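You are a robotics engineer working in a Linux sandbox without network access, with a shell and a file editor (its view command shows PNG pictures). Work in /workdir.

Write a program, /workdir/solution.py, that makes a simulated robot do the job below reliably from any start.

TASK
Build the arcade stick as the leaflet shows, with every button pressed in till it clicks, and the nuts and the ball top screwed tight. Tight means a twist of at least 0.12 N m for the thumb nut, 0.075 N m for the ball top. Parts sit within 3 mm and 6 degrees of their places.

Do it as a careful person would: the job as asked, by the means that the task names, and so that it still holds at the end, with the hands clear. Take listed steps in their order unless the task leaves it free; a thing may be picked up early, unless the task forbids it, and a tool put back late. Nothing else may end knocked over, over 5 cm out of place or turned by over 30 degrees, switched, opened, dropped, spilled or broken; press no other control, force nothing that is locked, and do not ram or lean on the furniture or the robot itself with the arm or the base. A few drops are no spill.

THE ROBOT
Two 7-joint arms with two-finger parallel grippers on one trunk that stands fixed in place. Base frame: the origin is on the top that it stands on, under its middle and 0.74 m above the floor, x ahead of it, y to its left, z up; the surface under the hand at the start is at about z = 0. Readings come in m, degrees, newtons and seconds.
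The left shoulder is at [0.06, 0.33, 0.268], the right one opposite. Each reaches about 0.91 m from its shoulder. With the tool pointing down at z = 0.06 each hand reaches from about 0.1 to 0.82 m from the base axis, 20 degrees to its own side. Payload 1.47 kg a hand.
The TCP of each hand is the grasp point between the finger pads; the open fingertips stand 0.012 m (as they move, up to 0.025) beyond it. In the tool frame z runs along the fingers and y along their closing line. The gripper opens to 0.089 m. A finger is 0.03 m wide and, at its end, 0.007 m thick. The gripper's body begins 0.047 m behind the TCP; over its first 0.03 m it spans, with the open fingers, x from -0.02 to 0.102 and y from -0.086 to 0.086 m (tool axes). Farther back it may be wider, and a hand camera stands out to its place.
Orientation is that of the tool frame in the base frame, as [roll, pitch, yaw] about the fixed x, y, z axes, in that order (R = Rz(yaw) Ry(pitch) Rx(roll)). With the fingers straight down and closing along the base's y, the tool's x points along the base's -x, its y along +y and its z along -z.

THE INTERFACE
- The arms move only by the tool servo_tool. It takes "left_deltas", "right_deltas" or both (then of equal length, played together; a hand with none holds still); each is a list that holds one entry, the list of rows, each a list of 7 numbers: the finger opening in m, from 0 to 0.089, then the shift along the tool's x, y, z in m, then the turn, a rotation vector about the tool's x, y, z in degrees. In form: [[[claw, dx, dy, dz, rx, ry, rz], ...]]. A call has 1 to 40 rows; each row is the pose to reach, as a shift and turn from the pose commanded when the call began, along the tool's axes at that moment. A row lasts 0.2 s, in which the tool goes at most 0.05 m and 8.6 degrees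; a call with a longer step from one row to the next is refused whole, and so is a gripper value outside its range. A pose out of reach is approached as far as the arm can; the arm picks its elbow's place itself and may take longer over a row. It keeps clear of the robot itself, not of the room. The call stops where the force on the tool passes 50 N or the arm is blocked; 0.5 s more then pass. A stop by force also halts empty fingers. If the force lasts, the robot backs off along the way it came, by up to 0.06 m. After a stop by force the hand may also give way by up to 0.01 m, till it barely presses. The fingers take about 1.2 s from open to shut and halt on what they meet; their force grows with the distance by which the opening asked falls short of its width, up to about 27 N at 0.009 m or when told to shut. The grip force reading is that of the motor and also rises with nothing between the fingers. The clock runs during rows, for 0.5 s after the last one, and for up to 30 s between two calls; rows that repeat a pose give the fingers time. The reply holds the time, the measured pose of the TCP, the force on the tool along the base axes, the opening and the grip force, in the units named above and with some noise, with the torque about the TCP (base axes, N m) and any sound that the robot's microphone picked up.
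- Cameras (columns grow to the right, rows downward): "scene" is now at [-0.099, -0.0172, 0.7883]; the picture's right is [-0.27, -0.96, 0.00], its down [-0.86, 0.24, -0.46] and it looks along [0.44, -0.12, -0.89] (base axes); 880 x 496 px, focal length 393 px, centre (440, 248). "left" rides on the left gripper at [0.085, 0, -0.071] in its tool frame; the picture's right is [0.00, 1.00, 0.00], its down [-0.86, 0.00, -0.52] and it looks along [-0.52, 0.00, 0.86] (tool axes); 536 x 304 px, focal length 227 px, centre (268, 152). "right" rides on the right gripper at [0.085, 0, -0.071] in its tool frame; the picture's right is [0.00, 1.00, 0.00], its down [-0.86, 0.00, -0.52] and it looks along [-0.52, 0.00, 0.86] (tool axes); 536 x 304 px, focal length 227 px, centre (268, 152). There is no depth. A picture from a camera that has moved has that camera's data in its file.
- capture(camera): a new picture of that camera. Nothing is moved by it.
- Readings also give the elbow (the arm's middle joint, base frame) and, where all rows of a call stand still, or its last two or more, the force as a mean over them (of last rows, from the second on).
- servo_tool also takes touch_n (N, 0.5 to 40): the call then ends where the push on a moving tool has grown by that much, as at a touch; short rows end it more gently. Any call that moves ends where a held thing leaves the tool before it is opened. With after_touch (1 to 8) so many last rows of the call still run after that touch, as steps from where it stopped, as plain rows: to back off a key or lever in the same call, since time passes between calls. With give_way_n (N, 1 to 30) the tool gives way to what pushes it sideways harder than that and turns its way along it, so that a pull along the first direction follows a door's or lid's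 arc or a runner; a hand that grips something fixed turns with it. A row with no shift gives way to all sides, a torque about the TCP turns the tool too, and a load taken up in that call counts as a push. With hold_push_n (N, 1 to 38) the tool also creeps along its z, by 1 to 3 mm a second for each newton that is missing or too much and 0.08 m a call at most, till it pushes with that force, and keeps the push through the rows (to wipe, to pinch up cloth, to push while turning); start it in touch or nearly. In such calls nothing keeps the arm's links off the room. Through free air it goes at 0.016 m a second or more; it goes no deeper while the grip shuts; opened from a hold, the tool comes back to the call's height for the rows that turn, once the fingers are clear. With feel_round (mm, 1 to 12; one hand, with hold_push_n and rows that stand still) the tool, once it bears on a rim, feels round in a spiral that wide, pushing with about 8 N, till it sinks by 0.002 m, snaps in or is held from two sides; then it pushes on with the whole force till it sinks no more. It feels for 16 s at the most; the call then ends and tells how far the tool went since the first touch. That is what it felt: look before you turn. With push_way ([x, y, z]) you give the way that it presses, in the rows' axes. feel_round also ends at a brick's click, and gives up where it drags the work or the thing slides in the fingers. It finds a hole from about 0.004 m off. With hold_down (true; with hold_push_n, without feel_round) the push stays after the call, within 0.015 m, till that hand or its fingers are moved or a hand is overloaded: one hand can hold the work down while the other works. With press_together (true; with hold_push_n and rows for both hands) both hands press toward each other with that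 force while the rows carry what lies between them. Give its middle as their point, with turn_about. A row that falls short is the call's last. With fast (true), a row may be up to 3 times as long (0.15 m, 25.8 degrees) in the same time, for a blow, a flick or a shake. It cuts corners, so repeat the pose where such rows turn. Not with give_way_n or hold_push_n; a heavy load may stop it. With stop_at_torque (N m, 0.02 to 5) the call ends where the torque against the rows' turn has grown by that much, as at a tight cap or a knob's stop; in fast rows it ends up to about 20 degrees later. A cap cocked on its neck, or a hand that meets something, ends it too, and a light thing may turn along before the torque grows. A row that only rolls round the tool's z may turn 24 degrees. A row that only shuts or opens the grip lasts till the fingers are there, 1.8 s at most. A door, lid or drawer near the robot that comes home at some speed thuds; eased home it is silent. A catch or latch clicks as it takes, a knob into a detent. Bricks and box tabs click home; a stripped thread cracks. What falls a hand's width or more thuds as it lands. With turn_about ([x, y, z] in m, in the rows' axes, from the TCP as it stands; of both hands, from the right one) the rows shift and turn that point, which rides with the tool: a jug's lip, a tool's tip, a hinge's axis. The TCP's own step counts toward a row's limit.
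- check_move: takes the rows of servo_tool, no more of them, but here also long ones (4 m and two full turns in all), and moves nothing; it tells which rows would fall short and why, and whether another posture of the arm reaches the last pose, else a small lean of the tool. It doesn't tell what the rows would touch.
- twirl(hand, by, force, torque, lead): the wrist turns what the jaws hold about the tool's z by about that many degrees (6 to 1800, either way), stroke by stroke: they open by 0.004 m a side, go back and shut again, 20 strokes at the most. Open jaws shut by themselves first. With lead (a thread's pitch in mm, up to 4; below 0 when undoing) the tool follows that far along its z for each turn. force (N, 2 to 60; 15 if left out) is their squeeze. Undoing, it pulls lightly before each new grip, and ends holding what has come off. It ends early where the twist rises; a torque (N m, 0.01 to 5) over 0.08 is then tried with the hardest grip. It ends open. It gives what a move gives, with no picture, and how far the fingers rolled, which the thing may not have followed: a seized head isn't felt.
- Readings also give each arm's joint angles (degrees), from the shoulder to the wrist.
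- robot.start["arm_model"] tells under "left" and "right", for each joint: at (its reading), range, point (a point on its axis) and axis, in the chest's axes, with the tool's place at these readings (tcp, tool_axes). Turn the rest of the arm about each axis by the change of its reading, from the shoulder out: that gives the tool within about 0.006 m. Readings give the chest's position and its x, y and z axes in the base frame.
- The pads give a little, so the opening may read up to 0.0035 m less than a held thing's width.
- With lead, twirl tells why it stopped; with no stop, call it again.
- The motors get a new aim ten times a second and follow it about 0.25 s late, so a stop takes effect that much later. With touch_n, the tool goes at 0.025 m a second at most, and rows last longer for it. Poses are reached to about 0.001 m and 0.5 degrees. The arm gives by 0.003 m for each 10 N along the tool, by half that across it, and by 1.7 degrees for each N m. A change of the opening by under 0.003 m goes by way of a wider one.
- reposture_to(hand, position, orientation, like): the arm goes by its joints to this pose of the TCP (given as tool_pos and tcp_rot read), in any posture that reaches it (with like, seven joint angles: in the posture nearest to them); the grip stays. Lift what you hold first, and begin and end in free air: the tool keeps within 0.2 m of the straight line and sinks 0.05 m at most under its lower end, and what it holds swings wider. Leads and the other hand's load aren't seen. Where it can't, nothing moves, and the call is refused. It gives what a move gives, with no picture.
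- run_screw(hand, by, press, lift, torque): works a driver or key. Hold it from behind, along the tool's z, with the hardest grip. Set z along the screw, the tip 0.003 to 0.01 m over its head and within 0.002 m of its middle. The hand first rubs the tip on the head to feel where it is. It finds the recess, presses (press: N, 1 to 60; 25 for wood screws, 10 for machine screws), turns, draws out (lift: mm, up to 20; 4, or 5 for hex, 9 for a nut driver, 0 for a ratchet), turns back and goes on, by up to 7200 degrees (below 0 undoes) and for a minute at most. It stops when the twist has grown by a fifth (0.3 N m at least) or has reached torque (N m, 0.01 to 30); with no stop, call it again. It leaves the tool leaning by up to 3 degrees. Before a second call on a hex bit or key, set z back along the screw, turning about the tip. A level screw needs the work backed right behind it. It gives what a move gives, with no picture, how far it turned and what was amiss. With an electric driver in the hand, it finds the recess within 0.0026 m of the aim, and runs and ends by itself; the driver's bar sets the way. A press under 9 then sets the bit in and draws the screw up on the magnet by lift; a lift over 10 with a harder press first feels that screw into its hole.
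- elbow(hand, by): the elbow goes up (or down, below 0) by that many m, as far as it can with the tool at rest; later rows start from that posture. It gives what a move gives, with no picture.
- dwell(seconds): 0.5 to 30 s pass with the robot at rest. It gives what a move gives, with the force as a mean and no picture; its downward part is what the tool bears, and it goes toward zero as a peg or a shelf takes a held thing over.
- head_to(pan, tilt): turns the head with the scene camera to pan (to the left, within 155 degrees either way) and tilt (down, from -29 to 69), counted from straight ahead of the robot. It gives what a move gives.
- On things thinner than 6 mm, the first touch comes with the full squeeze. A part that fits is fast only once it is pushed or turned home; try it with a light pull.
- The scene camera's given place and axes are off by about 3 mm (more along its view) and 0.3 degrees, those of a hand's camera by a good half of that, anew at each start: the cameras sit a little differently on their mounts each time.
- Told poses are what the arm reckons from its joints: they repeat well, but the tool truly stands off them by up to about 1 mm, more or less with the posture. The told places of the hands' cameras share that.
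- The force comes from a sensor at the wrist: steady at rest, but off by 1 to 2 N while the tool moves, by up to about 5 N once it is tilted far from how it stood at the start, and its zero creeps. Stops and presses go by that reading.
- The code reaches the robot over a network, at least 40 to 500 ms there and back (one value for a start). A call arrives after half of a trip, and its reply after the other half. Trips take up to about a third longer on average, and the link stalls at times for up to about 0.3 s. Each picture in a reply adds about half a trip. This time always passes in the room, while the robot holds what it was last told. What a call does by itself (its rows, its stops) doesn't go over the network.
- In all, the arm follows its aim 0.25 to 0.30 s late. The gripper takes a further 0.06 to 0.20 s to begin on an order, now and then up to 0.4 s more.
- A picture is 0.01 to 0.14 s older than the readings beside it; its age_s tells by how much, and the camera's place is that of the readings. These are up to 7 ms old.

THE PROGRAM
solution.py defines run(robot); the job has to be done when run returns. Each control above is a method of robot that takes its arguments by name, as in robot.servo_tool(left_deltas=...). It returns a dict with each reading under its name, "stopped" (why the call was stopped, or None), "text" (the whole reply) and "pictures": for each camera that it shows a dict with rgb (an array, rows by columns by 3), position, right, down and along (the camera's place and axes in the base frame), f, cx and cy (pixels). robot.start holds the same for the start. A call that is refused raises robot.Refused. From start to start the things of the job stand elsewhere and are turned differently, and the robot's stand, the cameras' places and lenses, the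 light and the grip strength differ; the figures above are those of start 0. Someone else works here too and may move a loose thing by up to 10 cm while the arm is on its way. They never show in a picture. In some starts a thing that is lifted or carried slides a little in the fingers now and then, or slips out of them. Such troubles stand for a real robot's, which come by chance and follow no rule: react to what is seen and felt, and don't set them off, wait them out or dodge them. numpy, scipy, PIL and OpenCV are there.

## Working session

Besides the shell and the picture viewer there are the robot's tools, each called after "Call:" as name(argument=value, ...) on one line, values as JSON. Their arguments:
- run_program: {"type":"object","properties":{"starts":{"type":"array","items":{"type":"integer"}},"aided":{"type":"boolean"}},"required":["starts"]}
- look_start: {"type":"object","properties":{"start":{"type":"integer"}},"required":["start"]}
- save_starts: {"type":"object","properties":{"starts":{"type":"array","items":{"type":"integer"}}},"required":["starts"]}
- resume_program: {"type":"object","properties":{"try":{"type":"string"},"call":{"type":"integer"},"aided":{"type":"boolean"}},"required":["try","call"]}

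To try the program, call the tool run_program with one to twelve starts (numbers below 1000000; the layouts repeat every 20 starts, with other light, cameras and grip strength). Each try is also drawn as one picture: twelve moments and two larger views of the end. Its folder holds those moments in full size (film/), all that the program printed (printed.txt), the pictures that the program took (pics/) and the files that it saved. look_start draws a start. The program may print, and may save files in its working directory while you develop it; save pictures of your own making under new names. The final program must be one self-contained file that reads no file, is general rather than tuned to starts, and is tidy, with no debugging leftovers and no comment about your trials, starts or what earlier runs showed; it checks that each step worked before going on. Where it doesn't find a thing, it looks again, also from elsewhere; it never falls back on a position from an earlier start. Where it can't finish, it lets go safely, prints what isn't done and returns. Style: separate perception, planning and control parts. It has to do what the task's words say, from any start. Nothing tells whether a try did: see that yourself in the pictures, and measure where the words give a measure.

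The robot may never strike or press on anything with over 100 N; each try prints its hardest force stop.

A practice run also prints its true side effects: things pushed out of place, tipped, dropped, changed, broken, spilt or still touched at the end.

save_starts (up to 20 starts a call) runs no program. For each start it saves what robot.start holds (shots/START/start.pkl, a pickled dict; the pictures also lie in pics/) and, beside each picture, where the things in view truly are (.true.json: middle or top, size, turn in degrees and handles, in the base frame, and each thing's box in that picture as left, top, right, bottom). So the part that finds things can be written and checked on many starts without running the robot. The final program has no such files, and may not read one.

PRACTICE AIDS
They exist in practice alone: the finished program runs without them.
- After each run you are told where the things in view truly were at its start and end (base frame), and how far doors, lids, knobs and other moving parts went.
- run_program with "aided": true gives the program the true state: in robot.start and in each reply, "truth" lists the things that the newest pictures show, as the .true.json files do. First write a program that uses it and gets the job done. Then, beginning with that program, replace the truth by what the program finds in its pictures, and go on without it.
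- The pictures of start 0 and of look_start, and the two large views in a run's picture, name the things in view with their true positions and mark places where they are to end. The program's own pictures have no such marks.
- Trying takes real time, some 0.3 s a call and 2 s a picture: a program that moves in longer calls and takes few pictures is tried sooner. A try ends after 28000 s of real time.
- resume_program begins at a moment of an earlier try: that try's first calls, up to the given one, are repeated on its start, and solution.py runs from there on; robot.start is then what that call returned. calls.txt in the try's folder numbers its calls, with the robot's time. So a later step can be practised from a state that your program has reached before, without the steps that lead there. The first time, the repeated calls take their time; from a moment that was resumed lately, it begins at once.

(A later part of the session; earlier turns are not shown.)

```bash
cd /workdir; cat src/geometry.py src/robot_model.py src/parts.py
```

```text
import copy
import itertools
from dataclasses import dataclass, field

import cv2
import numpy as np
from scipy.spatial.transform import Rotation


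# ============================================================================
# Geometry
# ============================================================================

MM = 0.001
UP = np.array([0.0, 0.0, 1.0])


def rot_z(deg):
    a = np.radians(np.asarray(deg, float))
    c, s, o, i = np.cos(a), np.sin(a), np.zeros_like(a), np.ones_like(a)
    return np.stack([c, -s, o, s, c, o, o, o, i], -1).reshape(a.shape + (3, 3))


def rot_y(deg):
    a = np.radians(np.asarray(deg, float))
    c, s, o, i = np.cos(a), np.sin(a), np.zeros_like(a), np.ones_like(a)
    return np.stack([c, o, s, o, i, o, -s, o, c], -1).reshape(a.shape + (3, 3))


def rot_vec(deg):
    return Rotation.from_rotvec(deg, degrees=True).as_matrix()


def turn_of(R):
    return Rotation.from_matrix(R).as_rotvec(degrees=True)


def wrap(deg, period=360.0):
    return (np.asarray(deg) + period / 2) % period - period / 2


def norm(v):
    return np.linalg.norm(v, axis=-1)


def unit(v):
    return v / np.maximum(norm(v), 1e-12)[..., None]


def bearing(v):
    return float(np.degrees(np.arctan2(v[1], v[0])))


class Pose:
    """A rigid frame: place p and axes R. `a @ b` chains frames, `a(x)` maps points."""

    def __init__(self, p=(0.0, 0.0, 0.0), R=None):
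        self.p = np.array(p, float)
        self.R = np.eye(3) if R is None else np.array(R, float)

    def __matmul__(self, other):
        return Pose(self(other.p), self.R @ other.R)

    def __call__(self, points):
        return np.asarray(points, float) @ self.R.T + self.p

    def inverse(self):
        return Pose(-self.p @ self.R, self.R.T)

    def shifted(self, by):
        return Pose(self.p + by, self.R)

    def raised(self, by):
        return self.shifted(by * UP)

    @property
    def yaw(self):
        return bearing(self.R[:, 0])

    @property
    def tilt(self):
        return float(np.degrees(np.arccos(np.clip(self.R[2, 2], -1, 1))))


def upright(p, yaw=0.0):
    return Pose(p, rot_z(yaw))


def tool_down(heading=0.0, pitch=0.0):
    """Tool axes with the fingers down and the camera facing `heading`; `pitch` swings the fingertips that way."""
    return rot_z(heading) @ rot_y(-pitch) @ np.diag([-1.0, 1.0, -1.0])


LOG = []  # DEV
def log(*items):  # DEV
    with np.printoptions(precision=2, suppress=True, linewidth=200), open('log.txt', 'a') as out:  # DEV
        print(*items, file=out)  # DEV
from geometry import *
# ============================================================================
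# The robot's build
# ============================================================================

FULL_OPEN = 0.089
FINGER_HALF_WIDTH = 0.015
CAMERA_IN_TOOL = Pose([0.085, 0.0, -0.071], [[0, -0.8567, -0.5158], [1, 0, 0], [0, -0.5158, 0.8567]])


def fingertip(width):
    """How far the fingertips stand beyond the TCP at this opening."""
    return np.sqrt(0.055 ** 2 - (width / 2 - 0.0095) ** 2) - 0.0305


def sphere_chain(a, b, radius):
    """Rows of x, y, z, radius (m) that fill a capsule given in mm."""
    a, b = np.array(a, float), np.array(b, float)
    steps = np.linspace(0, 1, int(np.ceil(norm(b - a) / radius)) + 1)[:, None]
    return np.c_[a + steps * (b - a), np.full(len(steps), radius)] * MM


def finger_spheres(width):
    half, tip = width / 2 / MM, fingertip(width) / MM
    rows = []
    for side in (1, -1):
        rows += [(x, side * (half + 3.3), tip - z, 3.6) for x in (-12, -4, 4, 12) for z in (3.6, 12)]
        rows += [(x, side * (half + 6), tip - z, 7) for x in (-7, 7) for z in (17, 31)]
        rows += [(0, side * (half + y), tip - z, 14) for y, z in ((8, 46), (22, 59), (34, 68))]
    return np.array(rows) * MM


PALM_SPHERES = np.array([
    (0, -30, -68, 25), (0, 0, -68, 25), (0, 30, -68, 25), (0, -20, -100, 34), (0, 20, -100, 34), (0, 0, -135, 46),
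    (0, 0, -170, 50), (-38, 0, -100, 29), (62, 0, -105, 14), (92, 0, -82, 22)]) * MM

LINK_CAPSULES = [
    (0, (0, 0, -240), (0, 0, -20), 48), (0, (0, 0, 0), (0, 70, 0), 52),
    (1, (0, 72, 40), (0, 72, 115), 48), (1, (0, 20, 125), (0, 0, 190), 48),
    (2, (15, 0, 225), (52, 0, 293), 52),
    (3, (0, -20, 0), (0, -72, 0), 54), (3, (-25, -85, 30), (-77, -85, 85), 35), (3, (-77, -50, 98), (-77, 0, 100), 44),
    (3, (-77, 0, 140), (-77, 0, 220), 42),
    (4, (0, -25, -100), (0, -60, -85), 38), (4, (0, -62, -55), (0, -62, 0), 33),
    (5, (0, -15, 0), (-76, 0, -14), 39), (5, (-40, 0, 30), (-76, 0, 50), 39)]

HEAD_POLE = np.vstack([sphere_chain((0, 0, 10), (0, 0, 30), 62), sphere_chain((0, 0, 105), (58, 0, 105), 30),
                       sphere_chain((0, 0, 130), (-160, 0, 740), 28), sphere_chain((-125, 0, 830), (-125, 0, 831), 100)])


class Kinematics:
    """One arm: its frames for given joint angles, and its postures for a given tool pose."""

    UPPER = np.array([0.0525, 0.0, 0.293])
    FORE = np.array([-0.0775, 0.0, 0.3425])
    HAND = np.array([-0.076, 0.0, 0.247])

    def __init__(self, model, chest):
        self.shoulder = np.array(model['point'][0]) + chest
        odd = np.sign(model['axis'][0][2])
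        self.sign = np.array([odd, 1, odd, 1, odd, 1, odd])
        self.low, self.high = np.array(model['range'], float).T
        chains = [(link, sphere_chain(a, b, r)) for link, a, b, r in LINK_CAPSULES]
        self.links = [np.vstack([c for link, c in chains if link == k]) for k in range(6)]
        self.link_of = np.concatenate([np.full(len(s), k) for k, s in enumerate(self.links)])

    def frames(self, q):
        """Axes and origins of the seven links; the last is the tool."""
        a = np.asarray(q, float) * self.sign
        axes = [rot_z(a[..., 0])]
        for j in range(1, 7):
            axes.append(axes[-1] @ (rot_y(a[..., j]) if j % 2 else rot_z(a[..., j] + (180 if j == 6 else 0))))
        shoulder = np.broadcast_to(self.shoulder, a.shape[:-1] + (3,))
        elbow = shoulder + axes[2] @ self.UPPER
        wrist = elbow + axes[3] @ self.FORE
        return axes, [shoulder, shoulder, shoulder, elbow, wrist, wrist, wrist + axes[5] @ self.HAND]

    def tool(self, q):
        axes, origins = self.frames(q)
        return Pose(origins[6], axes[6])

    def spheres(self, q, hand):
        """Centres and radii of the spheres round the links, followed by those of `hand` (tool frame)."""
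        axes, origins = self.frames(q)
        groups = self.links + [hand]
        centres = [s[:, :3] @ np.swapaxes(R, -1, -2) + o[..., None, :] for s, R, o in zip(groups, axes, origins)]
        return np.concatenate(centres, -2), np.concatenate([s[:, 3] for s in groups])

    def jacobian(self, q):
        axes, origins = self.frames(q)
        spin = np.stack([axes[j][..., 1 if j % 2 else 2] * self.sign[j] for j in range(7)], -2)
        lever = origins[6][..., None, :] - np.stack(origins, -2)
        return np.swapaxes(np.concatenate([np.cross(spin, lever), spin], -1), -1, -2)

    def follow(self, q, shift, turn=(0, 0, 0), steps=4):
        """Joint angles along a straight tool move, taking the least joint motion as the servo does."""
        twist = np.r_[shift, np.radians(turn)] / steps

        def advance(at):
            J = self.jacobian(at)
            Jt = np.swapaxes(J, -1, -2)
            return np.degrees(Jt @ np.linalg.inv(J @ Jt + 1e-7 * np.eye(6)) @ twist)

        path = [np.array(q, float)]
        for _ in range(steps):
            path.append(path[-1] + advance(path[-1] + advance(path[-1]) / 2))
        return np.stack(path)

    def limit_gap(self, q):
        return np.minimum(q - self.low, self.high - q)

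    def postures(self, pose, step=4.0):
        """Joint angles, sampled along the arm's free motion, that put the tool at `pose`."""
        psi = np.radians(np.arange(0, 360, step))[:, None]
        z = pose.R[:, 2]
        x6 = np.cos(psi) * pose.R[:, 0] + np.sin(psi) * pose.R[:, 1]
        span = pose.p - self.HAND[2] * z - self.HAND[0] * x6 - self.shoulder
        upper, fore = norm(self.UPPER), norm(self.FORE)
        with np.errstate(invalid='ignore'):
            bend = np.arccos((norm(span) ** 2 - upper ** 2 - fore ** 2) / (2 * upper * fore))
            q4 = np.degrees(bend + np.arctan2(*self.UPPER[::2]) - np.arctan2(*self.FORE[::2]))
            local = self.UPPER @ rot_y(q4) + self.FORE
            along, across = span @ z, np.sum(span * x6, 1)
            spread = np.arccos(local[:, 2] / np.hypot(along, across))
        found = []
        for side in (1, -1):
            t = (np.arctan2(across, along) + side * spread)[:, None]
            z4 = np.cos(t) * z + np.sin(t) * x6
            x4 = unit(span - local[:, 2:] * z4) * np.sign(local[:, :1])
            y4, y6 = np.cross(z4, x4), np.cross(z, x6)
            R3 = np.stack([x4, y4, z4], -1) @ rot_y(-q4)
            q5 = np.arctan2(-np.sum(y6 * x4, 1), np.sum(y6 * y4, 1))
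            for lean in (1, -1):
                q1 = np.arctan2(lean * R3[:, 1, 2], lean * R3[:, 0, 2])
                q2 = lean * np.arccos(np.clip(R3[:, 2, 2], -1, 1))
                q3 = np.arctan2(lean * R3[:, 2, 1], -lean * R3[:, 2, 0])
                found.append(np.degrees(np.stack([q1, q2, q3, np.radians(q4), q5, -t[:, 0], -psi[:, 0] - np.pi], 1)))
        q = np.concatenate(found)
        q = q[np.isfinite(q).all(1)] * self.sign
        q[:, [0, 2, 4, 5, 6]] = wrap(q[:, [0, 2, 4, 5, 6]])
        return q[(self.limit_gap(q) > 0).all(1)]


from robot_model import *
# ============================================================================
# The kit. A part's frame has its origin in the middle of its underside;
# for the case, the panel and the board, x runs to the leaflet's right and y to its back.
# ============================================================================

def drum(radius, low, high=None, at=(0, 0)):
    """Corners of an upright cylinder, or of a flat disc, given in mm."""
    a = np.linspace(0, 2 * np.pi, 48, endpoint=False)
    rim = np.c_[np.cos(a), np.sin(a)] * radius + at
    return np.vstack([np.c_[rim, np.full(len(a), z)] for z in {low, low if high is None else high}]) * MM


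def block(xs, ys, zs):
    """Corners of a box, or of a flat rectangle, given in mm."""
    return np.array(list(itertools.product(xs, ys, zs)), float) * MM


def dome(radius, centre_z):
    heights = radius * np.sin(np.radians(np.arange(-84, 90, 7)))
    return np.vstack([drum(np.sqrt(radius ** 2 - h ** 2), centre_z + h) for h in heights if centre_z + h >= 0])


def slab(half_x, half_y, corner, low, high=None):
    """Corners of a box, or of a flat rectangle, with rounded upright edges, given in mm."""
    return np.vstack([drum(corner, low, high, (sx * (half_x - corner), sy * (half_y - corner)))[::4]
                      for sx in (1, -1) for sy in (1, -1)])


ANY = np.zeros(3)
DARKER = np.full(3, 1 / 3)
BLUER = np.array([0.7, 0.0, -0.7])


@dataclass
class Shape:
    """Convex `pieces` from the bottom up, and `sunk` ones that show only through the last of them.

    `contrast` tells for the first pieces how they differ in colour from what surrounds them.
    """
    pieces: list
    contrast: tuple = ()
    sunk: tuple = ()

    def placed(self, pose):
        return Shape([pose(piece) for piece in self.pieces], self.contrast, tuple(pose(piece) for piece in self.sunk))


def button_shape(flange, contrast=()):
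    body = np.vstack([drum(flange - 3.8, 0), drum(flange - 2.1, 2.7, 21)])
    return Shape([drum(flange - 0.2, 21.3, 22.9), body, drum(flange - 0.8, 24.1), drum(flange - 3.9, 27.3)], contrast)


@dataclass(eq=False)
class Kind:
    """A kind of part: how many there are, its look and its size. A `symmetry` of 0 means that it is round."""
    name: str
    count: int
    shape: Shape
    colours: tuple
    height: float
    radius: float = 0.0
    half: tuple = (0.0, 0.0)
    symmetry: float = 0.0

    @property
    def reach(self):
        return self.radius + float(norm(np.array(self.half)))


STUDS = np.array([(-98, 63), (98, 63), (98, -63), (-98, -63)])
LEVER_AT = np.array([-58, -6])
BOARD_AT = np.array([40, 30])
TEAL_HOLES = np.array([(2, 2), (40, 10), (78, 6)])
ORANGE_HOLES = np.array([(2, -36), (40, -28), (78, -32)])
WHITE_HOLES = np.array([(-8, 50), (25, 50), (58, 50)])

PANEL_PRINT = [slab(110, 75, 6, 3), block((-86, 86), (-68, -64), (3,)), drum(33, 3, at=LEVER_AT), drum(29.5, 3, at=LEVER_AT)]
PANEL_CONTRAST = (-DARKER, -BLUER, BLUER, -BLUER)
PANEL_HOLES = [drum(radius, 3, at=at) for radius, holes in
               ((11.2, [LEVER_AT]), (15.45, TEAL_HOLES), (15.45, ORANGE_HOLES), (12.4, WHITE_HOLES)) for at in holes]

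CASE_WALLS = np.vstack([slab(106.5, 71.5, 6, 0), slab(109, 74, 6, 4, 44), slab(109.5, 74.5, 6, 48)])

CASE = Kind('case', 1, Shape([CASE_WALLS, slab(101.7, 66.7, 12, 48)], (BLUER, -BLUER, -BLUER), (slab(102.8, 67.8, 12, 8.2),)),
            ('navy',), 0.048, half=(0.11, 0.075), symmetry=360)
PANEL = Kind('panel', 1, Shape(PANEL_PRINT + PANEL_HOLES, PANEL_CONTRAST), ('pale teal',), 0.003, half=(0.11, 0.075), symmetry=360)
LEVER = Kind('lever unit', 1, Shape([block((-24.9, 24.9), (-24.9, 24.9), (0, 16.5)), block((-25.6, 25.6), (-25.6, 25.6), (32, 33.7)),
                                     drum(4.25, 34, 73), drum(2.7, 73, 82.5)], (DARKER,)),
             ('dark', 'white', 'red'), 0.034, half=(0.026, 0.026), symmetry=90)
BOARD = Kind('encoder board', 1, Shape([block((-33, 33), (-19.9, 19.9), (0, 1.3)), block((-5.8, 5.8), (-5.8, 5.8), (2.9,)),
                                        drum(2.3, 1.3, at=(-26.1, 0)), drum(2.3, 1.3, at=(26.1, 0)),
                                        block((-12, 12), (10.7, 20), (10.5,)), block((-26, 26), (-20.1, -12.8), (1.6, 11.2))]),
             ('blue',), 0.011, half=(0.033, 0.02), symmetry=360)
NUT = Kind('thumb nut', 4, Shape([drum(9.9, 4.8, 16), drum(2.3, 16)], (ANY, DARKER)), ('brass',), 0.016, 0.01)
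TEAL = Kind('teal button', 3, button_shape(16.3), ('teal',), 0.029, 0.0165)
ORANGE = Kind('orange button', 3, button_shape(16.3), ('orange',), 0.029, 0.0165)
WHITE = Kind('white button', 3, button_shape(13.6, (-DARKER,)), ('white',), 0.029, 0.0135)
SLEEVE = Kind('shaft sleeve', 1, Shape([drum(6.4, 0, 37.5)], (DARKER,)), ('dark',), 0.038, 0.007)
WASHER = Kind('dust washer', 1, Shape([drum(19, 0, 1.9), drum(7, 1.9)], (DARKER,)), ('dark',), 0.003, 0.019)
BALL = Kind('ball top', 1, Shape([dome(16.9, 15.2)]), ('orange',), 0.032, 0.0175)
BUTTONS = (TEAL, ORANGE, WHITE)
LOOSE_KINDS = [LEVER, BOARD, NUT, TEAL, ORANGE, WHITE, SLEEVE, WASHER, BALL]
STAND_HEIGHT = {PANEL: 0.012, WASHER: 0.010}


@dataclass
class Solid:
    """An upright prism on the table: a rectangle (`half`) grown by `radius`, up to height `top`."""
    centre: np.ndarray
    top: float
    radius: float = 0.0
    half: tuple = (0.0, 0.0)
    yaw: float = 0.0

    def plan_distance(self, points):
        local = np.abs((points[..., :2] - self.centre[:2]) @ rot_z(self.yaw)[:2, :2]) - self.half
        return norm(np.maximum(local, 0)) + np.minimum(local.max(-1), 0) - self.radius

    def distance(self, points):
        side, above = self.plan_distance(points), points[..., 2] - self.top
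        return np.hypot(np.maximum(side, 0), np.maximum(above, 0)) + np.minimum(np.maximum(side, above), 0)


@dataclass
class Room:
    """The fixed surroundings: the wall on the right, and the leaflets (y from, y to, x of the foot) that lean at the back."""
    wall_y: float
    leaflets: list

    LEAFLET_NORMAL = np.array([-0.81, 0.0, 0.587])
    LEAFLET_HEIGHT = 0.27
    LEAFLET_DEPTH = 0.19

    def distance(self, points):
        x, y, z = np.moveaxis(points, -1, 0)
        gap = np.minimum(y - self.wall_y, min(foot for *_, foot in self.leaflets) + self.LEAFLET_DEPTH - x)
        for low, high, foot in self.leaflets:
            front = np.maximum((points - (foot, 0, 0)) @ self.LEAFLET_NORMAL, z - self.LEAFLET_HEIGHT)
            beside = np.maximum(low - y, y - high)
            gap = np.minimum(gap, np.hypot(np.maximum(front, 0), np.maximum(beside, 0)) + np.minimum(np.maximum(front, beside), 0))
        return gap
```

```bash
cd /workdir; cat src/planning.py src/grasps.py src/control.py
```

```text
from scene import *
# ============================================================================
# Planning: postures and routes
# ============================================================================

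@dataclass
class Site:
    """A planned visit: the posture at the hover point and the tool poses there and at the work."""
    q: np.ndarray
    hover: Pose
    work: Pose
    cost: float


class Planner:
    """Chooses postures and joint-space routes for one arm that keep clear of the room, the things and the robot."""

    LINK_MARGIN = (0.018, 0.05)
    PALM_MARGIN = (0.004, 0.025)
    FINGER_MARGIN = (0.0005, 0.008)
    TRAVEL_MARGIN = (0.012, 0.03)
    SELF_MARGIN = (0.006, 0.035)
    LINK_FLOOR = 0.09
    STRAIGHT_WRIST = 15.0
    CLUTTER_HEIGHT = 0.03
    LIMIT_MARGIN = np.array([8, 8, 8, 3, 8, 8, 10])

    def __init__(self, kin, scene, rest_of_robot):
        self.kin = kin
        self.scene = scene
        self.rest_of_robot = rest_of_robot
        self.shunned = []
        self.random = np.random.default_rng(0)

    def slack(self, q, width, solids, load=None, travelling=False):
        """Clearance of postures `q`: below 0 is too close, 1 or more is ample."""
        fingers = finger_spheres(width)
        hand = np.vstack([PALM_SPHERES, fingers] + ([] if load is None else [load]))
        centres, radii = self.kin.spheres(q, hand)
        n_links, n_palm = len(self.kin.link_of), len(PALM_SPHERES)
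        link_of = np.r_[self.kin.link_of, np.full(len(hand), 6)]
        margin = np.array([self.LINK_MARGIN] * n_links + [self.PALM_MARGIN] * n_palm
                          + [self.FINGER_MARGIN] * (len(hand) - n_palm))
        margin[link_of == 5] = (0.008, 0.03)
        if travelling:
            margin = np.maximum(margin, self.TRAVEL_MARGIN)
        gap = self.scene.room.distance(centres)
        floor = np.select([link_of == 0, link_of < 6], [-1.0, self.LINK_FLOOR], self.CLUTTER_HEIGHT if travelling else -0.01)
        floor[n_links:n_links + n_palm] = self.CLUTTER_HEIGHT if travelling else 0.01
        gap = np.minimum(gap, centres[..., 2] - floor)
        hand_centres = centres[..., n_links:, :]
        low, high = hand_centres.reshape(-1, 3).min(0), hand_centres.reshape(-1, 3).max(0)
        for solid in solids:
            reach = norm(np.array(solid.half)) + solid.radius + 0.06
            if solid.top > low[2] - 0.06 and norm(solid.centre[:2] - np.clip(solid.centre[:2], low[:2], high[:2])) < reach:
                gap[..., n_links:] = np.minimum(gap[..., n_links:], solid.distance(hand_centres))
        slack = ((gap - radii - margin[:, 0]) / (margin[:, 1] - margin[:, 0]))[..., link_of > 0].min(-1)

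        others = self.rest_of_robot
        gaps = [self._gap(centres[..., link_of > 0, :], radii[link_of > 0], others[:, :3], others[:, 3]) - 0.006]
        for near, far in ((link_of <= 1, link_of >= 4), (link_of == 2, link_of >= 5), (link_of == 3, link_of == 6)):
            gaps.append(self._gap(centres[..., near, :], radii[near], centres[..., far, :], radii[far]))
        own = (np.min(gaps, 0) - self.SELF_MARGIN[0]) / (self.SELF_MARGIN[1] - self.SELF_MARGIN[0])
        return np.minimum(slack, own)

    @staticmethod
    def _gap(a, ra, b, rb):
        a, b = a.astype(np.float32), b.astype(np.float32)
        square = np.sum(a * a, -1)[..., None] + np.sum(b * b, -1)[..., None, :] - 2 * a @ np.swapaxes(b, -1, -2)
        return (np.sqrt(np.maximum(square, 0)) - (ra[:, None] + rb).astype(np.float32)).min((-1, -2))

    def strain(self, q):
        """Penalty for postures near the joint limits or a singularity, with the wrist bent back or the elbow swung out."""
        near_limit = np.maximum(1 - self.kin.limit_gap(q) / (3 * self.LIMIT_MARGIN), 0) ** 2
        J = self.kin.jacobian(q) * np.array([1, 1, 1, 0.25, 0.25, 0.25])[:, None]
        weakest = np.sqrt(np.maximum(np.linalg.eigvalsh(J @ np.swapaxes(J, -1, -2))[..., 0], 0))
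        axes, origins = self.kin.frames(q)
        swing, behind = axes[3][..., 2, 1], np.maximum(-0.15 - origins[3][..., 0], 0)
        bent_back = q[..., 5] < self.STRAIGHT_WRIST
        return 4 * near_limit.sum(-1) + 8 * np.maximum(1 - weakest / 0.07, 0) ** 2 + 3 * swing ** 2 + 25 * behind + 4 * bent_back

    def sites(self, options, now, width, solids, rise, load=None, spin=0.0):
        """Yields ways to work at one of `options` (pose, extra cost), coming straight down from `rise` above it; good ones first.

        With `spin`, the tool must also be free to roll that many degrees to either side.
        """
        batches = [self.kin.postures(pose) for pose, _ in options]
        q = np.concatenate(batches)
        which = np.concatenate([np.full(len(b), k) for k, b in enumerate(batches)])
        fits = (self.kin.limit_gap(q) > self.LIMIT_MARGIN + spin * np.eye(7)[6]).all(1)
        q, which = q[fits], which[fits]
        if not len(q):
            return
        cost = self.strain(q) + np.array([extra for _, extra in options])[which]
        for posture in self.shunned:
            cost += 20 * (np.abs(q - posture).max(1) < 30)
        if now is not None:
            cost += np.abs(q - now)[:, :6].max(1) / 50 + np.abs(q - now)[:, 6] / 150
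        slack = np.concatenate([self.slack(chunk, width, solids) for chunk in np.array_split(q, len(q) // 300 + 1)])
        order = np.argsort(np.where(slack > 0, cost + self._crowding(slack), np.inf))[:(slack > 0).sum()]
        for first in range(0, min(len(order), 900), 60):
            batch = order[first:first + 60]
            hovers, extra = self._approaches(q[batch], width, solids, rise, load, spin)
            for k in np.argsort(cost[batch] + extra)[:min(np.isfinite(extra).sum(), 4)]:
                work = options[which[batch[k]]][0]
                yield Site(hovers[k], work.raised(rise), work, float(cost[batch[k]] + extra[k]))

    def can_sink(self, q, shift, width, solids):
        """Whether the tool can go on from posture `q` by `shift`, sideways first and then straight down."""
        above = self.kin.follow(q, shift * (1, 1, 0), steps=1)[-1]
        return self.slack(self.kin.follow(above, shift * UP, steps=5), width, solids).min() > -0.15

    def _approaches(self, q, width, solids, rise, load, spin):
        """The hover postures that lead down to `q`, and their extra costs; infinite where the way isn't free."""
        path = self.kin.follow(q, rise * UP, steps=5)
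        rolls = [self.kin.follow(q, np.zeros(3), way * spin * UP, steps=int(spin / 20) + 1) for way in (1, -1) if spin]
        checked = np.concatenate([path, *rolls])
        slack = np.minimum(self.slack(checked, width, solids).min(0), self.slack(path[-1], width, solids, load, True) + 0.01)
        ends = self.kin.frames(path[[0, -1]])[1][6]
        fits = (self.kin.limit_gap(checked) > self.LIMIT_MARGIN / 2).all((0, 2)) & (norm(ends[1] - ends[0] - rise * UP) < 0.004)
        return path[-1], np.where(fits & (slack > 0), self._crowding(slack) + self.strain(path[-1]) / 2, np.inf)

    @staticmethod
    def _crowding(slack):
        return 8 * np.maximum(1 - slack, 0) ** 2

    def route(self, start, goal, width, solids, load=None):
        """Postures to pass through on the way from `start` to `goal`, or None."""
        def slack(q):
            return self.slack(q, width, solids, load, travelling=True)

        ends = np.array([start, goal])
        allowed = np.minimum(slack(ends) - 0.05, 0)

        def clear(a, b):
            line = np.linspace(a, b, int(np.abs(b - a).max() / 2.5) + 2)
            near_end = np.abs(line[:, None] - ends).max(-1) < 25
            need = np.where(near_end, allowed, 0).min(1)
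            coarse = slice(len(line) // 8, None, len(line) // 4 + 1)
            return bool((slack(line[coarse]) >= need[coarse]).all() and (slack(line) >= need).all())

        if clear(start, goal):
            return self._split([start, goal])
        lifted = [self.kin.follow(ends, h * UP)[-1] for h in (0.06, 0.14)]
        middle = [(pair[0] + pair[1]) / 2 for pair in lifted]
        for spread in (12, 30, 60):
            blend = self.random.random((150, 1))
            vias = lifted[0][0] * blend + lifted[0][1] * (1 - blend) + self.random.normal(0, spread, (150, 7))
            vias = np.vstack(middle + lifted + [vias])
            vias = vias[(self.kin.limit_gap(vias) > self.LIMIT_MARGIN / 2).all(1)]
            vias = vias[slack(vias) > 0.3]
            length = norm(vias - start) + norm(vias - goal) + 150 * (1 + self.kin.frames(vias)[0][6][:, 2, 2])
            vias = vias[np.argsort(length)[:30]]
            from_start, to_goal = [], []
            for via in vias:
                first, second = clear(start, via), clear(via, goal)
                if first and second:
                    return self._split([start, via, goal])
                from_start += [via] * first
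                to_goal += [via] * second
            for a, b in sorted(itertools.product(from_start, to_goal), key=lambda ab: norm(ab[0] - ab[1]))[:40]:
                if clear(a, b):
                    return self._split([start, a, b, goal])
        return None

    def _split(self, postures):
        """Cuts the legs that the robot would refuse: where the tool strays, and long ones with the wrist bent back."""
        result = []
        for a, b in zip(postures, postures[1:]):
            track = self.kin.frames(np.linspace(a, b, 15))[1][6]
            strays = norm(track - np.linspace(track[0], track[-1], 15)).max() > 0.14
            sinks = track[:, 2].min() < min(track[0, 2], track[-1, 2]) - 0.03
            awkward = min(a[5], b[5]) < self.STRAIGHT_WRIST and np.abs(b - a)[:6].max() > 40
            result += self._split([a, (a + b) / 2, b]) if strays or sinks or awkward else [b]
        return result


from planning import *
# ============================================================================
# Planning: grasps, seats and views
# ============================================================================

@dataclass
class Handling:
    """How a kind is held and put in. Heights of the part's foot are over the table.

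    width: what the grip reads on it; contact: height of the grip over its foot; depth: how far the fingertips reach below that;
    meets: foot height where it first can bear on something; enters: foot height to lower it to; seat: foot height when done.
    """
    width: float
    contact: float
    depth: float
    meets: float
    enters: float
    seat: float
    play: float = 0.014


WORKING_BASE = np.array([0.06, -0.33])
HANDLING = {
    LEVER: Handling(0.052, 0.032, 0.007, 0.022, 0.008, 0.008),
    BOARD: Handling(0.040, 0.006, 0.004, 0.022, 0.013, 0.013),
    PANEL: Handling(0.0595, 0.003, 0.005, 0.063, 0.048, 0.048, play=0.0085),
    NUT: Handling(0.0195, 0.0105, 0.0065, 0.063, 0.056, 0.051),
    TEAL: Handling(0.0328, 0.022, 0.006, 0.051, 0.044, 0.030),
    ORANGE: Handling(0.0328, 0.022, 0.006, 0.051, 0.044, 0.030),
    WHITE: Handling(0.0268, 0.022, 0.006, 0.051, 0.044, 0.030),
    SLEEVE: Handling(0.0136, 0.030, 0.008, 0.091, 0.042, 0.042),
    WASHER: Handling(0.0375, 0.0012, 0.0032, 0.091, 0.0545, 0.051),
    BALL: Handling(0.0347, 0.0148, 0.0098, 0.091, 0.085, 0.082)}


def seat_at(kind, spot):
    """Where a part belongs, in the case's frame; `spot` is in mm."""
    return Pose([*np.array(spot) * MM, HANDLING[kind].seat])


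def entry_to(kind, seat):
    """Where the fingers leave a part, before it is pressed or screwed home."""
    return seat.raised(HANDLING[kind].enters - HANDLING[kind].seat)


def pinch(kind, pose, heading, pitch):
    """The tool pose that grips an upright part from outside."""
    handling, R = HANDLING[kind], tool_down(heading, pitch)
    sideways = np.sign(pitch) * 0.007
    depth = min(handling.depth, 0.005) if pitch else handling.depth
    tool = Pose(pose.raised(handling.contact).p - R @ (sideways, 0, fingertip(handling.width) - depth), R)
    lowest = tool((np.sign(pitch) * FINGER_HALF_WIDTH, 0, fingertip(handling.width)))[2]
    return tool.raised(max(0.0015 - lowest, 0))


def panel_pinch(pose, flipped, pitch):
    """The tool pose that dips a corner of each finger into a hole of the panel, to pinch the web between them."""
    back, front = WHITE_HOLES[0], ORANGE_HOLES[0]
    across = unit(back - front)
    middle = (back - 12.3 * across + front + 15.3 * across) / 2 * MM
    R = tool_down(bearing(across) - 90 + 180 * flipped, pitch if flipped else -pitch)
    dip = min(HANDLING[PANEL].depth, pose.p[2] + PANEL.height - 0.0003)
    corner = (FINGER_HALF_WIDTH if flipped else -FINGER_HALF_WIDTH, 0, fingertip(0.061))
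    return pose @ Pose(np.r_[middle, PANEL.height - dip] - R @ corner, R)


def grasps(kind, pose, leaning=False):
    """Tool poses that take the part, with their costs. A part taken `leaning` has to be set down and taken anew."""
    if kind is PANEL:
        return [(panel_pinch(pose, flipped, pitch), abs(pitch - 42) / 4 + flipped) for flipped in (0, 1) for pitch in (42, 36, 48)]
    headings = pose.yaw + np.arange(0, 360, {LEVER: 90, BOARD: 180}.get(kind, 15))
    pitches = (-50, -35, -20, 20, 35, 50) if leaning else (0,)
    return [(pinch(kind, pose, heading, pitch), abs(pitch) / 15 + (pitch < 0)) for heading in headings for pitch in pitches]


def placings(kind, target, in_hand, step=15):
    """Tool poses that bring the held part to `target`."""
    return [target @ Pose(R=rot_z(turn)) @ in_hand.inverse() for turn in np.arange(0, 360, kind.symmetry or step)]


def with_view_of(scene, tools):
    """Costs for tool poses over the case: the camera sees the open case best from its rim, the panel from its middle."""
    off_middle = [norm((tool(CAMERA_IN_TOOL.p) - scene.case.p)[:2]) for tool in tools]
    return [(tool, 15 * off if scene.closed else 50 * max(0.095 - off, 0)) for tool, off in zip(tools, off_middle)]


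def room_at(scene, points):
    """How far these places on the table are from the nearest thing."""
    solids = scene.solids() + [solid_of(CASE, scene.case)]
    return np.min([scene.room.distance(points * (1, 1, 0))] + [solid.plan_distance(points) for solid in solids], 0)


def free_spots(scene, kind, near):
    """Poses on the table where a part can be stood and taken from straight above, with their costs."""
    points = table_grid(0.0)[::6, ::6].reshape(-1, 3)
    points = points[(points[:, 0] > 0.13) & (points[:, 0] < 0.47) & (points[:, 1] > scene.room.wall_y + 0.15)]
    points = points[norm(points[:, :2] - WORKING_BASE) > 0.2]
    cost = 150 * np.maximum(kind.reach + 0.04 - room_at(scene, points), 0) + 3 * norm((points - near)[:, :2])
    spots = []
    for k in np.argsort(cost):
        if len(spots) < 3 and all(norm(points[k] - spot.p) > 0.06 for spot, _ in spots):
            spots += [(upright(points[k]), cost[k])]
    turns = np.arange(0, kind.symmetry, 45) if kind.symmetry else [0]
    return [(upright(spot.p, turn), cost) for spot, cost in spots for turn in turns]


def load_spheres(kind, in_hand):
    """Spheres (tool frame) round a held part."""
    if kind is PANEL:
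        spheres = [(x, y, 0.0015, 0.018) for x in np.linspace(-0.1, 0.1, 7) for y in np.linspace(-0.065, 0.065, 5)]
    else:
        spheres = [(0, 0, kind.height / 2, max(kind.reach, kind.height / 2))]
    spheres = np.array(spheres)
    return np.c_[in_hand(spheres[:, :3]), spheres[:, 3]]


def views(target, distance):
    """Tool poses from which the camera looks at `target`; the straighter down, the less they cost."""
    options = []
    for heading, pitch in itertools.product(range(0, 360, 30), (-46, -31, -15, 0)):
        R = tool_down(heading, pitch)
        camera = Pose(R=R) @ CAMERA_IN_TOOL
        cost = abs(pitch + 31) / 10 + 3 * abs(np.sin(np.radians(heading)))
        options.append((Pose(target - distance * camera.R[:, 2] - camera.p, R), cost))
    return options
from grasps import *
# ============================================================================
# Control: the arms
# ============================================================================

class Arm:
    """One arm's moves. It keeps track of the commanded pose, which the rows are relative to."""

    def __init__(self, link, side):
        self.link = link
        self.side = side
        self.kin = Kinematics(link.robot.start['arm_model'][side], np.array(link.reply['chest position']))
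        self.aim = self.pose
        self.opening = FULL_OPEN

    def reading(self, name):
        return np.array(self.link.reply[f'{self.side}_{name}'])

    @property
    def pose(self):
        return Pose(self.reading('tool_pos'), Rotation.from_euler('xyz', self.reading('tcp_rot'), degrees=True).as_matrix())

    @property
    def q(self):
        return self.reading('joint angles')

    @property
    def width(self):
        return float(self.reading('width'))

    @property
    def force(self):
        return self.reading('force')

    def spheres(self):
        centres, radii = self.kin.spheres(self.q, np.vstack([PALM_SPHERES, finger_spheres(self.width)]))
        return np.c_[centres, radii]

    def aim_for(self, pose):
        """The pose to command so that the tool comes to stand at `pose`, given how far it stands off its aim now."""
        return pose.shifted(self.aim.p - self.pose.p)

    def call(self, name, **arguments):
        """Runs a control that leaves the tool wherever it ends."""
        reply = self.link.call(name, hand=self.side, **arguments)
        self.aim = self.pose
        return reply

    def play(self, poses, opening=None, **options):
        """Sends the tool through `poses`, one row each; returns why it stopped early, or None."""
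        opening = self.opening if opening is None else float(np.clip(opening, 0, FULL_OPEN))
        back = self.aim.inverse()
        rows = [[opening, *map(float, back(p.p)), *map(float, turn_of(back.R @ p.R))] for p in poses]
        reply = self.link.call('servo_tool', **{f'{self.side}_deltas': [rows]}, **options)
        self.opening = opening
        yields = 'hold_push_n' in options or 'give_way_n' in options
        self.aim = self.pose if reply['stopped'] or yields else poses[-1]
        return reply['stopped']

    def line(self, start, goal, step):
        turn = turn_of(goal.R @ start.R.T)
        count = int(max(1, np.ceil(norm(goal.p - start.p) / step), np.ceil(norm(turn) / 8)))
        return [Pose(start.p + (goal.p - start.p) * t, rot_vec(turn * t) @ start.R) for t in np.arange(1, count + 1) / count]

    def move(self, *goals, opening=None, step=0.04, rest=0, **options):
        """Straight moves through `goals`, followed by `rest` rows at rest."""
        poses = [self.aim]
        for goal in goals:
            poses += self.line(poses[-1], goal, step)
        return self.play(poses[1:] + poses[-1:] * rest, opening, **options)

    def shift(self, by, **options):
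        return self.move(self.aim.shifted(np.asarray(by, float)), **options)

    def roll(self, degrees, lead=0.0, start=None):
        """Poses that turn the tool about its z and advance it by `lead` per turn; the first rows give the fingers time."""
        angles = np.r_[np.sign(degrees) * np.array([0.5, 1]), np.linspace(0, degrees, int(abs(degrees) / 23.5) + 2)[1:]]
        return [(start or self.aim) @ Pose((0, 0, lead * angle / 360), rot_z(angle)) for angle in angles]

    def grip(self, opening):
        return self.play([self.aim], opening)

    def reposture(self, q, pose=None):
        pose = self.kin.tool(q) if pose is None else pose
        reply = self.call('reposture_to', position=pose.p.tolist(), like=q.tolist(),
                          orientation=Rotation.from_matrix(pose.R).as_euler('xyz', degrees=True).tolist())
        if not reply['stopped']:
            self.aim = pose
        return reply['stopped']


class Link:
    """The line to the robot; it remembers the newest readings."""

    def __init__(self, robot):
        self.robot = robot
        self.reply = robot.start
        self.clicks = 0

    def call(self, name, **arguments):
        self.reply = {**self.reply, **getattr(self.robot, name)(**arguments)}
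        heard = [line for line in self.reply['text'].splitlines() if line.startswith('heard')]
        self.clicks += any('snap' in line or 'click' in line for line in heard)
        self.calls = getattr(self, 'calls', 0) + 1  # DEV
        extra = [l for l in self.reply['text'].split('\n') if not l.startswith(('left_', 'right_', 'chest', 'head', 'time', 'left j', 'right j', 'taken'))]  # DEV
        extra = [l.split('; the commanded')[0].replace('(right hand): the force on the tool changed by as much as was asked', 'touch') for l in extra]  # DEV
        if name != 'capture' and any(extra): log('     #', self.calls, name, self.reply['time'], extra, np.array(self.reply['right_force']))  # DEV
        return self.reply
STOP_AT_TROUBLE = False  # DEV
def truth(worker, kind, pose):  # DEV
    things = [t for t in worker.link.reply.get('truth') or [] if t['name'].endswith(kind.name)]  # DEV
    if not things: return ''  # DEV
    t = min(things, key=lambda t: norm(np.array(t['centre'][:2]) - pose.p[:2]))  # DEV
    return f"TRUE {(np.array(t['centre']) * 1000).round().astype(int).tolist()} yaw {t.get('yaw')} tilt {t.get('tilt')} z {t.get('foot_top_z')}"  # DEV
def dump(worker, shot):  # DEV
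    import pickle  # DEV
    state = dict(reply={k: v for k, v in worker.link.reply.items() if k not in ('pictures', 'text')}, correction=worker.correction, rest=worker.planner.rest_of_robot, spheres=worker.arm.spheres()[:len(worker.arm.kin.link_of)],  # DEV
                 case=worker.scene.case and (worker.scene.case.p, worker.scene.case.R), room=(worker.scene.room.wall_y, worker.scene.room.leaflets), load=worker.load and (worker.load.kind.name, worker.load.in_hand.p, worker.load.in_hand.R),  # DEV
                 mounted=[(k.name, s.p) for k, s in worker.scene.mounted], loose=[(p.kind.name, p.pose.p, p.pose.R, p.merit, p.grain) for p in worker.scene.loose], stands=[vars(s) for s in worker.scene.stands])  # DEV
    with open('states.pkl', 'ab') as out: pickle.dump((worker.link.calls, state), out)  # DEV
```

```bash
cd /workdir; cat src/skills.py
```

```text
from control import *
# ============================================================================
# Control: the skills of the working hand
# ============================================================================

class Trouble(Exception):
    """A step did not work out."""


@dataclass
class Load:
    """The part in the hand, and its pose in the tool frame."""
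    kind: Kind
    in_hand: Pose


@dataclass
class Thread:
    """A screwed part's pitch (m), its squeeze (m) while it is run down, and the twist (N m) to tighten it to."""
    lead: float
    squeeze: float
    twist: float


THREADS = {NUT: Thread(0.0008, 0.0045, 0.18), BALL: Thread(0.001, 0.004, 0.13)}


class Worker:
    """The right hand with its camera: goes places, looks, takes parts and puts them in."""

    CARRY_HEIGHT = 0.13
    PICK_RISE = 0.095
    STROKES = (280.0, 160.0)
    SHUT = 0.004

    def __init__(self, link, scene, arm, idle_arm):
        self.link = link
        self.scene = scene
        self.arm = arm
        self.idle_arm = idle_arm
        self.planner = Planner(arm.kin, scene, np.vstack([HEAD_POLE, idle_arm.spheres()]))
        self.correction = np.zeros(7)
        self.load = None

    # ---- looking ----

    def picture(self):
        self.link.call('dwell', seconds=0.5)
        shot = self.link.call('capture', camera=self.arm.side)['pictures'][self.arm.side]
        links = self.arm.spheres()[:len(self.arm.kin.link_of)]
        fingers = [self.arm.pose(piece) for piece in finger_pieces(self.arm.width)]
        log('  picture', self.link.calls, self.link.reply['time'], self.arm.pose.p / MM, self.arm.q.round())  # DEV
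        dump(self, shot)  # DEV
        return Picture(shot, self.correction, np.vstack([self.planner.rest_of_robot, links]), fingers)

    def picture_from(self, target, distance):
        self.visit(views(np.asarray(target, float), distance), self.arm.width, 0.0)
        return self.picture()

    def calibrate(self, panel):
        """Finds how the camera truly sits on the hand, from pictures of the panel taken while the tool rolls."""
        spots = [panel.pose((x, y, 0.13)) for x in (-0.03, 0.03) for y in (-0.03, 0.03)]
        self.visit([(Pose(p, tool_down(heading)), 0.0) for p in spots for heading in range(0, 360, 30)], FULL_OPEN, 0.0, spin=110)
        pictures = []
        for turn in (-110, 110, 110):
            self.arm.play(self.arm.roll(turn), FULL_OPEN)
            pictures.append(self.picture())
        self.arm.play(self.arm.roll(-110))
        fit = find_panel(pictures)
        if fit is not None:
            fit = refine(pictures, PANEL.shape, fit.pose, SLIDE_AND_TURN + CAMERA, (5, 3, 2, 1.5, 1.5), count=400)
            log('calibration', pictures[0].correction, fit.pose.p / MM, fit.pose.yaw, fit.quality, fit.seen)  # DEV
        if fit is None or fit.quality < 0.55:
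            self.scene.loose.remove(panel)
            raise Trouble('the panel was not seen well enough to set the camera by')
        self.correction = pictures[0].correction
        self.scene.add_panel(fit)

    # ---- going places ----

    def plan(self, options, width, rise, spin=0.0, without=None):
        """The best site among `options` that there is a route to, and that route; or None."""
        load = self.load and load_spheres(self.load.kind, self.load.in_hand)
        sites = self.planner.sites(options, self.arm.q, width, self.scene.solids(without), rise, load, spin)
        for site in itertools.islice(sites, 8):
            route = self.planner.route(self.arm.q, site.q, max(width, self.arm.width), self.scene.solids(), load)
            if route is not None:
                return site, route
        return None

    def travel(self, site, route):
        for q in route:
            self.go_by_joints(q, site.hover if q is route[-1] else None)
        return site

    def go_by_joints(self, q, pose=None, halvings=3):
        try:
            self.check(self.arm.reposture(q, pose))
        except self.link.robot.Refused:
            log('   refused', self.arm.q.round(), q.round())  # DEV
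            if not halvings:
                self.planner.shunned.append(q)
                raise
            self.go_by_joints((self.arm.q + q) / 2, None, halvings - 1)
            self.go_by_joints(q, pose, halvings - 1)
        if np.abs(self.arm.q - q).max() > 12: log('   posture off', self.arm.q.round(), q.round())  # DEV
        if np.abs(self.arm.q - q).max() > 30:
            self.planner.shunned.append(q)
            raise Trouble('the arm took another posture than planned')

    def visit(self, options, width, rise, spin=0.0):
        """Goes to hover over one of the tool poses in `options`."""
        plan = self.plan(options, width, rise, spin)
        if plan is None:
            raise Trouble('there is no free way to the place')
        return self.travel(*plan)

    def check(self, stopped):
        """Makes sure that a move through free air ended well and that the load is still there."""
        if self.load and abs(self.arm.width - HANDLING[self.load.kind].width) > 0.005:
            kind, self.load = self.load.kind, None
            raise Trouble(f'the {kind.name} slipped out of the fingers')
        if stopped:
            raise Trouble(f'the arm was stopped: {stopped}')

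    def rise_to(self, height):
        """Lifts the tool straight up till the TCP is at `height`."""
        if height > self.arm.aim.p[2]:
            self.check(self.arm.shift((height - self.arm.aim.p[2]) * UP, step=0.025))

    def sink(self, goal, free, touch):
        """Goes over `goal`, then down: briskly till `free` above it, and on by feel. Returns the height that is left."""
        height = self.arm.aim.p[2] - goal.p[2]
        free = min(free, height)
        self.check(self.arm.move(goal.raised(height), goal.raised(free), step=0.02))
        aim = self.arm.aim_for(goal)
        self.arm.move(aim.raised(max(free - 0.002, 0)), aim, step=0.004, touch_n=touch)
        return self.arm.pose.p[2] - goal.p[2]

    # ---- taking and setting down ----

    def approach(self, part):
        """Hovers over the part with the fingers ready; returns the site and whether the grasp leans, or None."""
        handling = HANDLING[part.kind]
        opening = handling.width + handling.play
        for leaning in (False, True):
            plan = self.plan(grasps(part.kind, part.pose, leaning), opening, self.PICK_RISE, without=part)
            if plan is not None:
                site = self.travel(*plan)
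                self.arm.grip(opening)
                log(' approach', part.kind.name, part.pose.p / MM, 'leaning' * leaning, round(site.cost, 1))  # DEV
                return site, leaning
        return None

    def take(self, part, site):
        """Looks at the part from the site and lifts it; returns False if it isn't there as expected."""
        kind, handling, expected = part.kind, HANDLING[part.kind], part.pose
        picture = self.picture()
        self.scene.update(picture)
        near = [other for other in self.scene.loose if other.kind is kind and norm(other.pose.p - expected.p) < 0.012]
        if not near:
            log('   not there')  # DEV
            return False
        part = near[0]
        fit = refine([picture], kind.shape, part.pose, SLIDE_AND_TURN if kind.symmetry else SLIDE, (5, 2.5, 1.5, 1.5))
        turn = float(wrap(fit.pose.yaw - expected.yaw, kind.symmetry)) if kind.symmetry else 0.0
        goal = upright(fit.pose.p, turn) @ Pose(-expected.p) @ site.work
        log('   seen', fit.pose.p / MM, round(turn, 1), round(fit.quality, 2), round(fit.seen, 2), truth(self, kind, fit.pose))  # DEV
        if merit(kind, fit) < 0.5:
            self.scene.loose.remove(part)
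            return False
        if abs(turn) > 12 or not self.planner.can_sink(self.arm.q, goal.p - site.hover.p, self.arm.opening, self.scene.solids(part)):
            log('   replan')  # DEV
            return False
        if self.sink(goal, kind.height - handling.contact + handling.depth + 0.01, 5) < 0.003:
            self.arm.grip(handling.width - 0.012)
            log('   grip', self.arm.width, (self.arm.pose.p - goal.p) / MM)  # DEV
            if abs(self.arm.width - handling.width) < 0.003:
                self.load = Load(kind, self.arm.pose.inverse() @ upright(fit.pose.p, expected.yaw + turn))
                self.scene.take(part)
            else:
                self.arm.grip(handling.width + handling.play)
        self.rise_to(site.hover.p[2])
        return self.load is not None

    def release(self, play):
        kind, self.load = self.load.kind, None
        self.arm.grip(HANDLING[kind].width + play)

    def set_down(self):
        """Stands the held part on a free spot of the table."""
        kind, in_hand = self.load.kind, self.load.in_hand
        handling = HANDLING[kind]
        for _ in range(3):
            spots = free_spots(self.scene, kind, self.arm.pose.p)
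            options = [(tool, cost) for spot, cost in spots for tool in placings(kind, spot, in_hand, step=30)]
            site = self.visit(options, handling.width + handling.play, self.PICK_RISE)
            picture = self.picture()
            self.scene.update(self.past_load(picture), kind)
            spot = site.work @ in_hand
            if room_at(self.scene, spot.p) > kind.reach + 0.01:
                break
        else:
            raise Trouble('there is no free spot on the table')
        self.sink(site.work.raised(-0.002), 0.014, 3)
        spot = self.arm.pose @ in_hand
        self.release(handling.play)
        self.scene.loose.append(Part(kind, upright(spot.p * (1, 1, 0), spot.yaw), 2.0, 0.002))
        self.rise_to(site.hover.p[2])

    def past_load(self, picture):
        """The picture with the held part masked out."""
        return picture.without(self.load.kind.shape.placed(self.arm.pose @ self.load.in_hand).pieces) if self.load else picture

    # ---- putting in ----

    def sight_load(self, picture):
        """Measures how the part lies in the fingers."""
        kind, tool = self.load.kind, self.arm.pose
        fit, lean = sight_held(picture, kind, tool @ self.load.in_hand)
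        log('   held', ((tool.inverse() @ fit.pose).p - self.load.in_hand.p) / MM, fit.pose.p / MM, round(fit.pose.yaw, 1), 'lean', round(lean, 1), round(fit.quality, 2), round(fit.seen, 2), truth(self, kind, fit.pose))  # DEV
        if fit.quality > 0.3:
            self.load.in_hand = tool.inverse() @ fit.pose

    def sight_case(self, picture):
        """Brings the case's pose up to date; returns False if it had to be sought anew from above."""
        if self.scene.track_case(self.past_load(picture)):
            return True
        for x, y in ((0, 0), (0.08, 0.08), (0.08, -0.08)):
            if self.scene.refind_case(self.past_load(self.picture_from(self.scene.case.p + (x, y, 0), 0.36))):
                return False
        raise Trouble('the case is not to be seen')

    def hover_over(self, kind, seat):
        """Goes over a seat, with its part or without. Returns the site and the stroke that the tool is free to roll there."""
        handling, entry = HANDLING[kind], self.scene.case @ entry_to(kind, seat)
        tools = placings(kind, entry, self.load.in_hand) if self.load else [tool for tool, _ in grasps(kind, entry)]
        options, width = with_view_of(self.scene, tools), handling.width + (0.009 if kind in THREADS else 0.002)
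        plans = [(self.plan(options, width, self.CARRY_HEIGHT - handling.enters, stroke / 2), stroke)
                 for stroke in (self.STROKES if kind in THREADS else (0.0,))]
        plans = [(plan[0].cost - stroke / 40, plan, stroke) for plan, stroke in plans if plan]
        if not plans:
            raise Trouble(f'there is no free way to the seat of the {kind.name}')
        _, plan, stroke = min(plans, key=lambda entry: entry[0])
        log(' hover', kind.name, round(plan[0].cost, 1), stroke)  # DEV
        return self.travel(*plan), stroke

    def insert(self, seat):
        """Lowers the held part into its seat, as far as it goes in the fingers. Returns the site and the stroke."""
        kind, site = self.load.kind, None
        entry = entry_to(kind, seat)
        for _ in range(4):
            if site is None:
                if kind is PANEL:
                    self.peek_past_panel(entry)
                site, stroke = self.hover_over(kind, seat)
            picture = self.picture()
            self.sight_load(picture)
            if kind is not PANEL and not self.sight_case(picture):
                site = None
                continue
            held, target = self.arm.pose @ self.load.in_hand, self.scene.case @ entry
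            turn = float(wrap(target.yaw - held.yaw, kind.symmetry)) if kind.symmetry else 0.0
            goal = upright(target.p, turn) @ Pose(-held.p) @ Pose(self.arm.pose.p, self.arm.aim.R)
            if self.lower_in(goal, HANDLING[kind]):
                return site, stroke
            self.rise_to(site.hover.p[2])
        raise Trouble(f'the {kind.name} does not go in')

    def peek_past_panel(self, entry):
        """The held panel hides the case from above, so the case is looked at from beside it."""
        shifts = [(0, 0.11, 0), (0, -0.11, 0), (0.12, 0, 0)]
        options = [(self.scene.case @ entry.shifted(shift) @ self.load.in_hand.inverse(), 0.0) for shift in shifts]
        self.visit([(tool.raised(self.CARRY_HEIGHT - entry.p[2]), cost) for tool, cost in options], self.arm.width, 0.0)
        self.sight_case(self.picture())

    def lower_in(self, goal, handling):
        """Sinks the part to `goal`; where it catches on a rim, pushes a little harder and then feels round for the way in."""
        def left():
            self.check(None)
            log('   left', round((self.arm.pose.p[2] - goal.p[2]) / MM, 1), (self.arm.pose.p - goal.p)[:2] / MM, truth(self, self.load.kind, self.arm.pose @ self.load.in_hand))  # DEV
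            return self.arm.pose.p[2] - goal.p[2]

        beyond, near_enough = 0.001, 0.0025
        self.sink(goal.raised(-beyond), handling.meets - handling.enters + beyond + 0.007, 3)
        for feel in (False, True):
            if feel and left() > near_enough:
                self.arm.play([self.arm.aim] * 2, hold_push_n=8, feel_round=3, push_way=(-UP @ self.arm.aim.R).tolist())
            if left() > near_enough:
                self.arm.shift(-(left() + beyond) * UP, step=0.002, touch_n=7)
        return left() < near_enough

    def press(self, button, clicks):
        """Presses the button that rests in its hole with the shut fingers; `clicks` were heard before it was put there."""
        over = Pose(button.raised(TEAL.height + fingertip(self.SHUT)).p, self.arm.aim.R)
        self.check(self.arm.move(over.raised(0.022), step=0.02))
        self.arm.grip(self.SHUT)
        for force in (7, 14, 25):
            left = self.sink(over.raised(-0.012), 0.019, force) - 0.012
            log('   press', force, self.link.clicks - clicks, round(left / MM, 1))  # DEV
            self.check(self.arm.move(over.raised(0.007), step=0.01))
            if self.link.clicks > clicks:
                break
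        if abs(left) > 0.0025:
            raise Trouble('the button did not go home')

    def screw(self, kind, pose, stroke):
        """Runs the part that stands on its thread at `pose` down stroke by stroke, and tightens it."""
        handling, thread = HANDLING[kind], THREADS[kind]
        loose, middle = handling.width + 0.009, Pose(pinch(kind, pose, 0, 0).p, self.arm.aim.R)
        way = pose.p[2] - handling.seat
        self.load = None
        self.arm.grip(loose)
        if self.sink(middle, 0.02, 5) > 0.003:
            raise Trouble(f'the fingers do not get round the {kind.name}')

        def roll_back_to(angle):
            now = (middle.inverse() @ self.arm.aim).yaw
            self.check(self.arm.play(self.arm.roll(angle - now, start=middle @ Pose(R=rot_z(now))), loose))

        for _ in range(int(1.7 * (handling.enters - handling.seat) / thread.lead * 360 / stroke) + 3):
            roll_back_to(-stroke / 2)
            stopped = self.arm.play(self.arm.roll(stroke, thread.lead * (way > 0)), handling.width - thread.squeeze, stop_at_torque=0.07)
            if abs(self.arm.width - handling.width) > 0.003:
                raise Trouble(f'the {kind.name} is not between the fingers')
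            advance = thread.lead * (way > 0) * ((middle.inverse() @ self.arm.aim).yaw + stroke / 2) / 360
            middle, way = middle.raised(-advance), way - advance
            if stopped:
                log('   strokes', _ + 1, round(way / MM, 1), truth(self, kind, self.arm.pose))  # DEV
                roll_back_to(-stroke / 4)
                reply = self.arm.call('twirl', by=60, force=15, torque=thread.twist, lead=thread.lead / MM)
                self.arm.grip(loose)
                if 'rose to the torque' in reply['text']:
                    return
        raise Trouble(f'the {kind.name} does not get tight')
```

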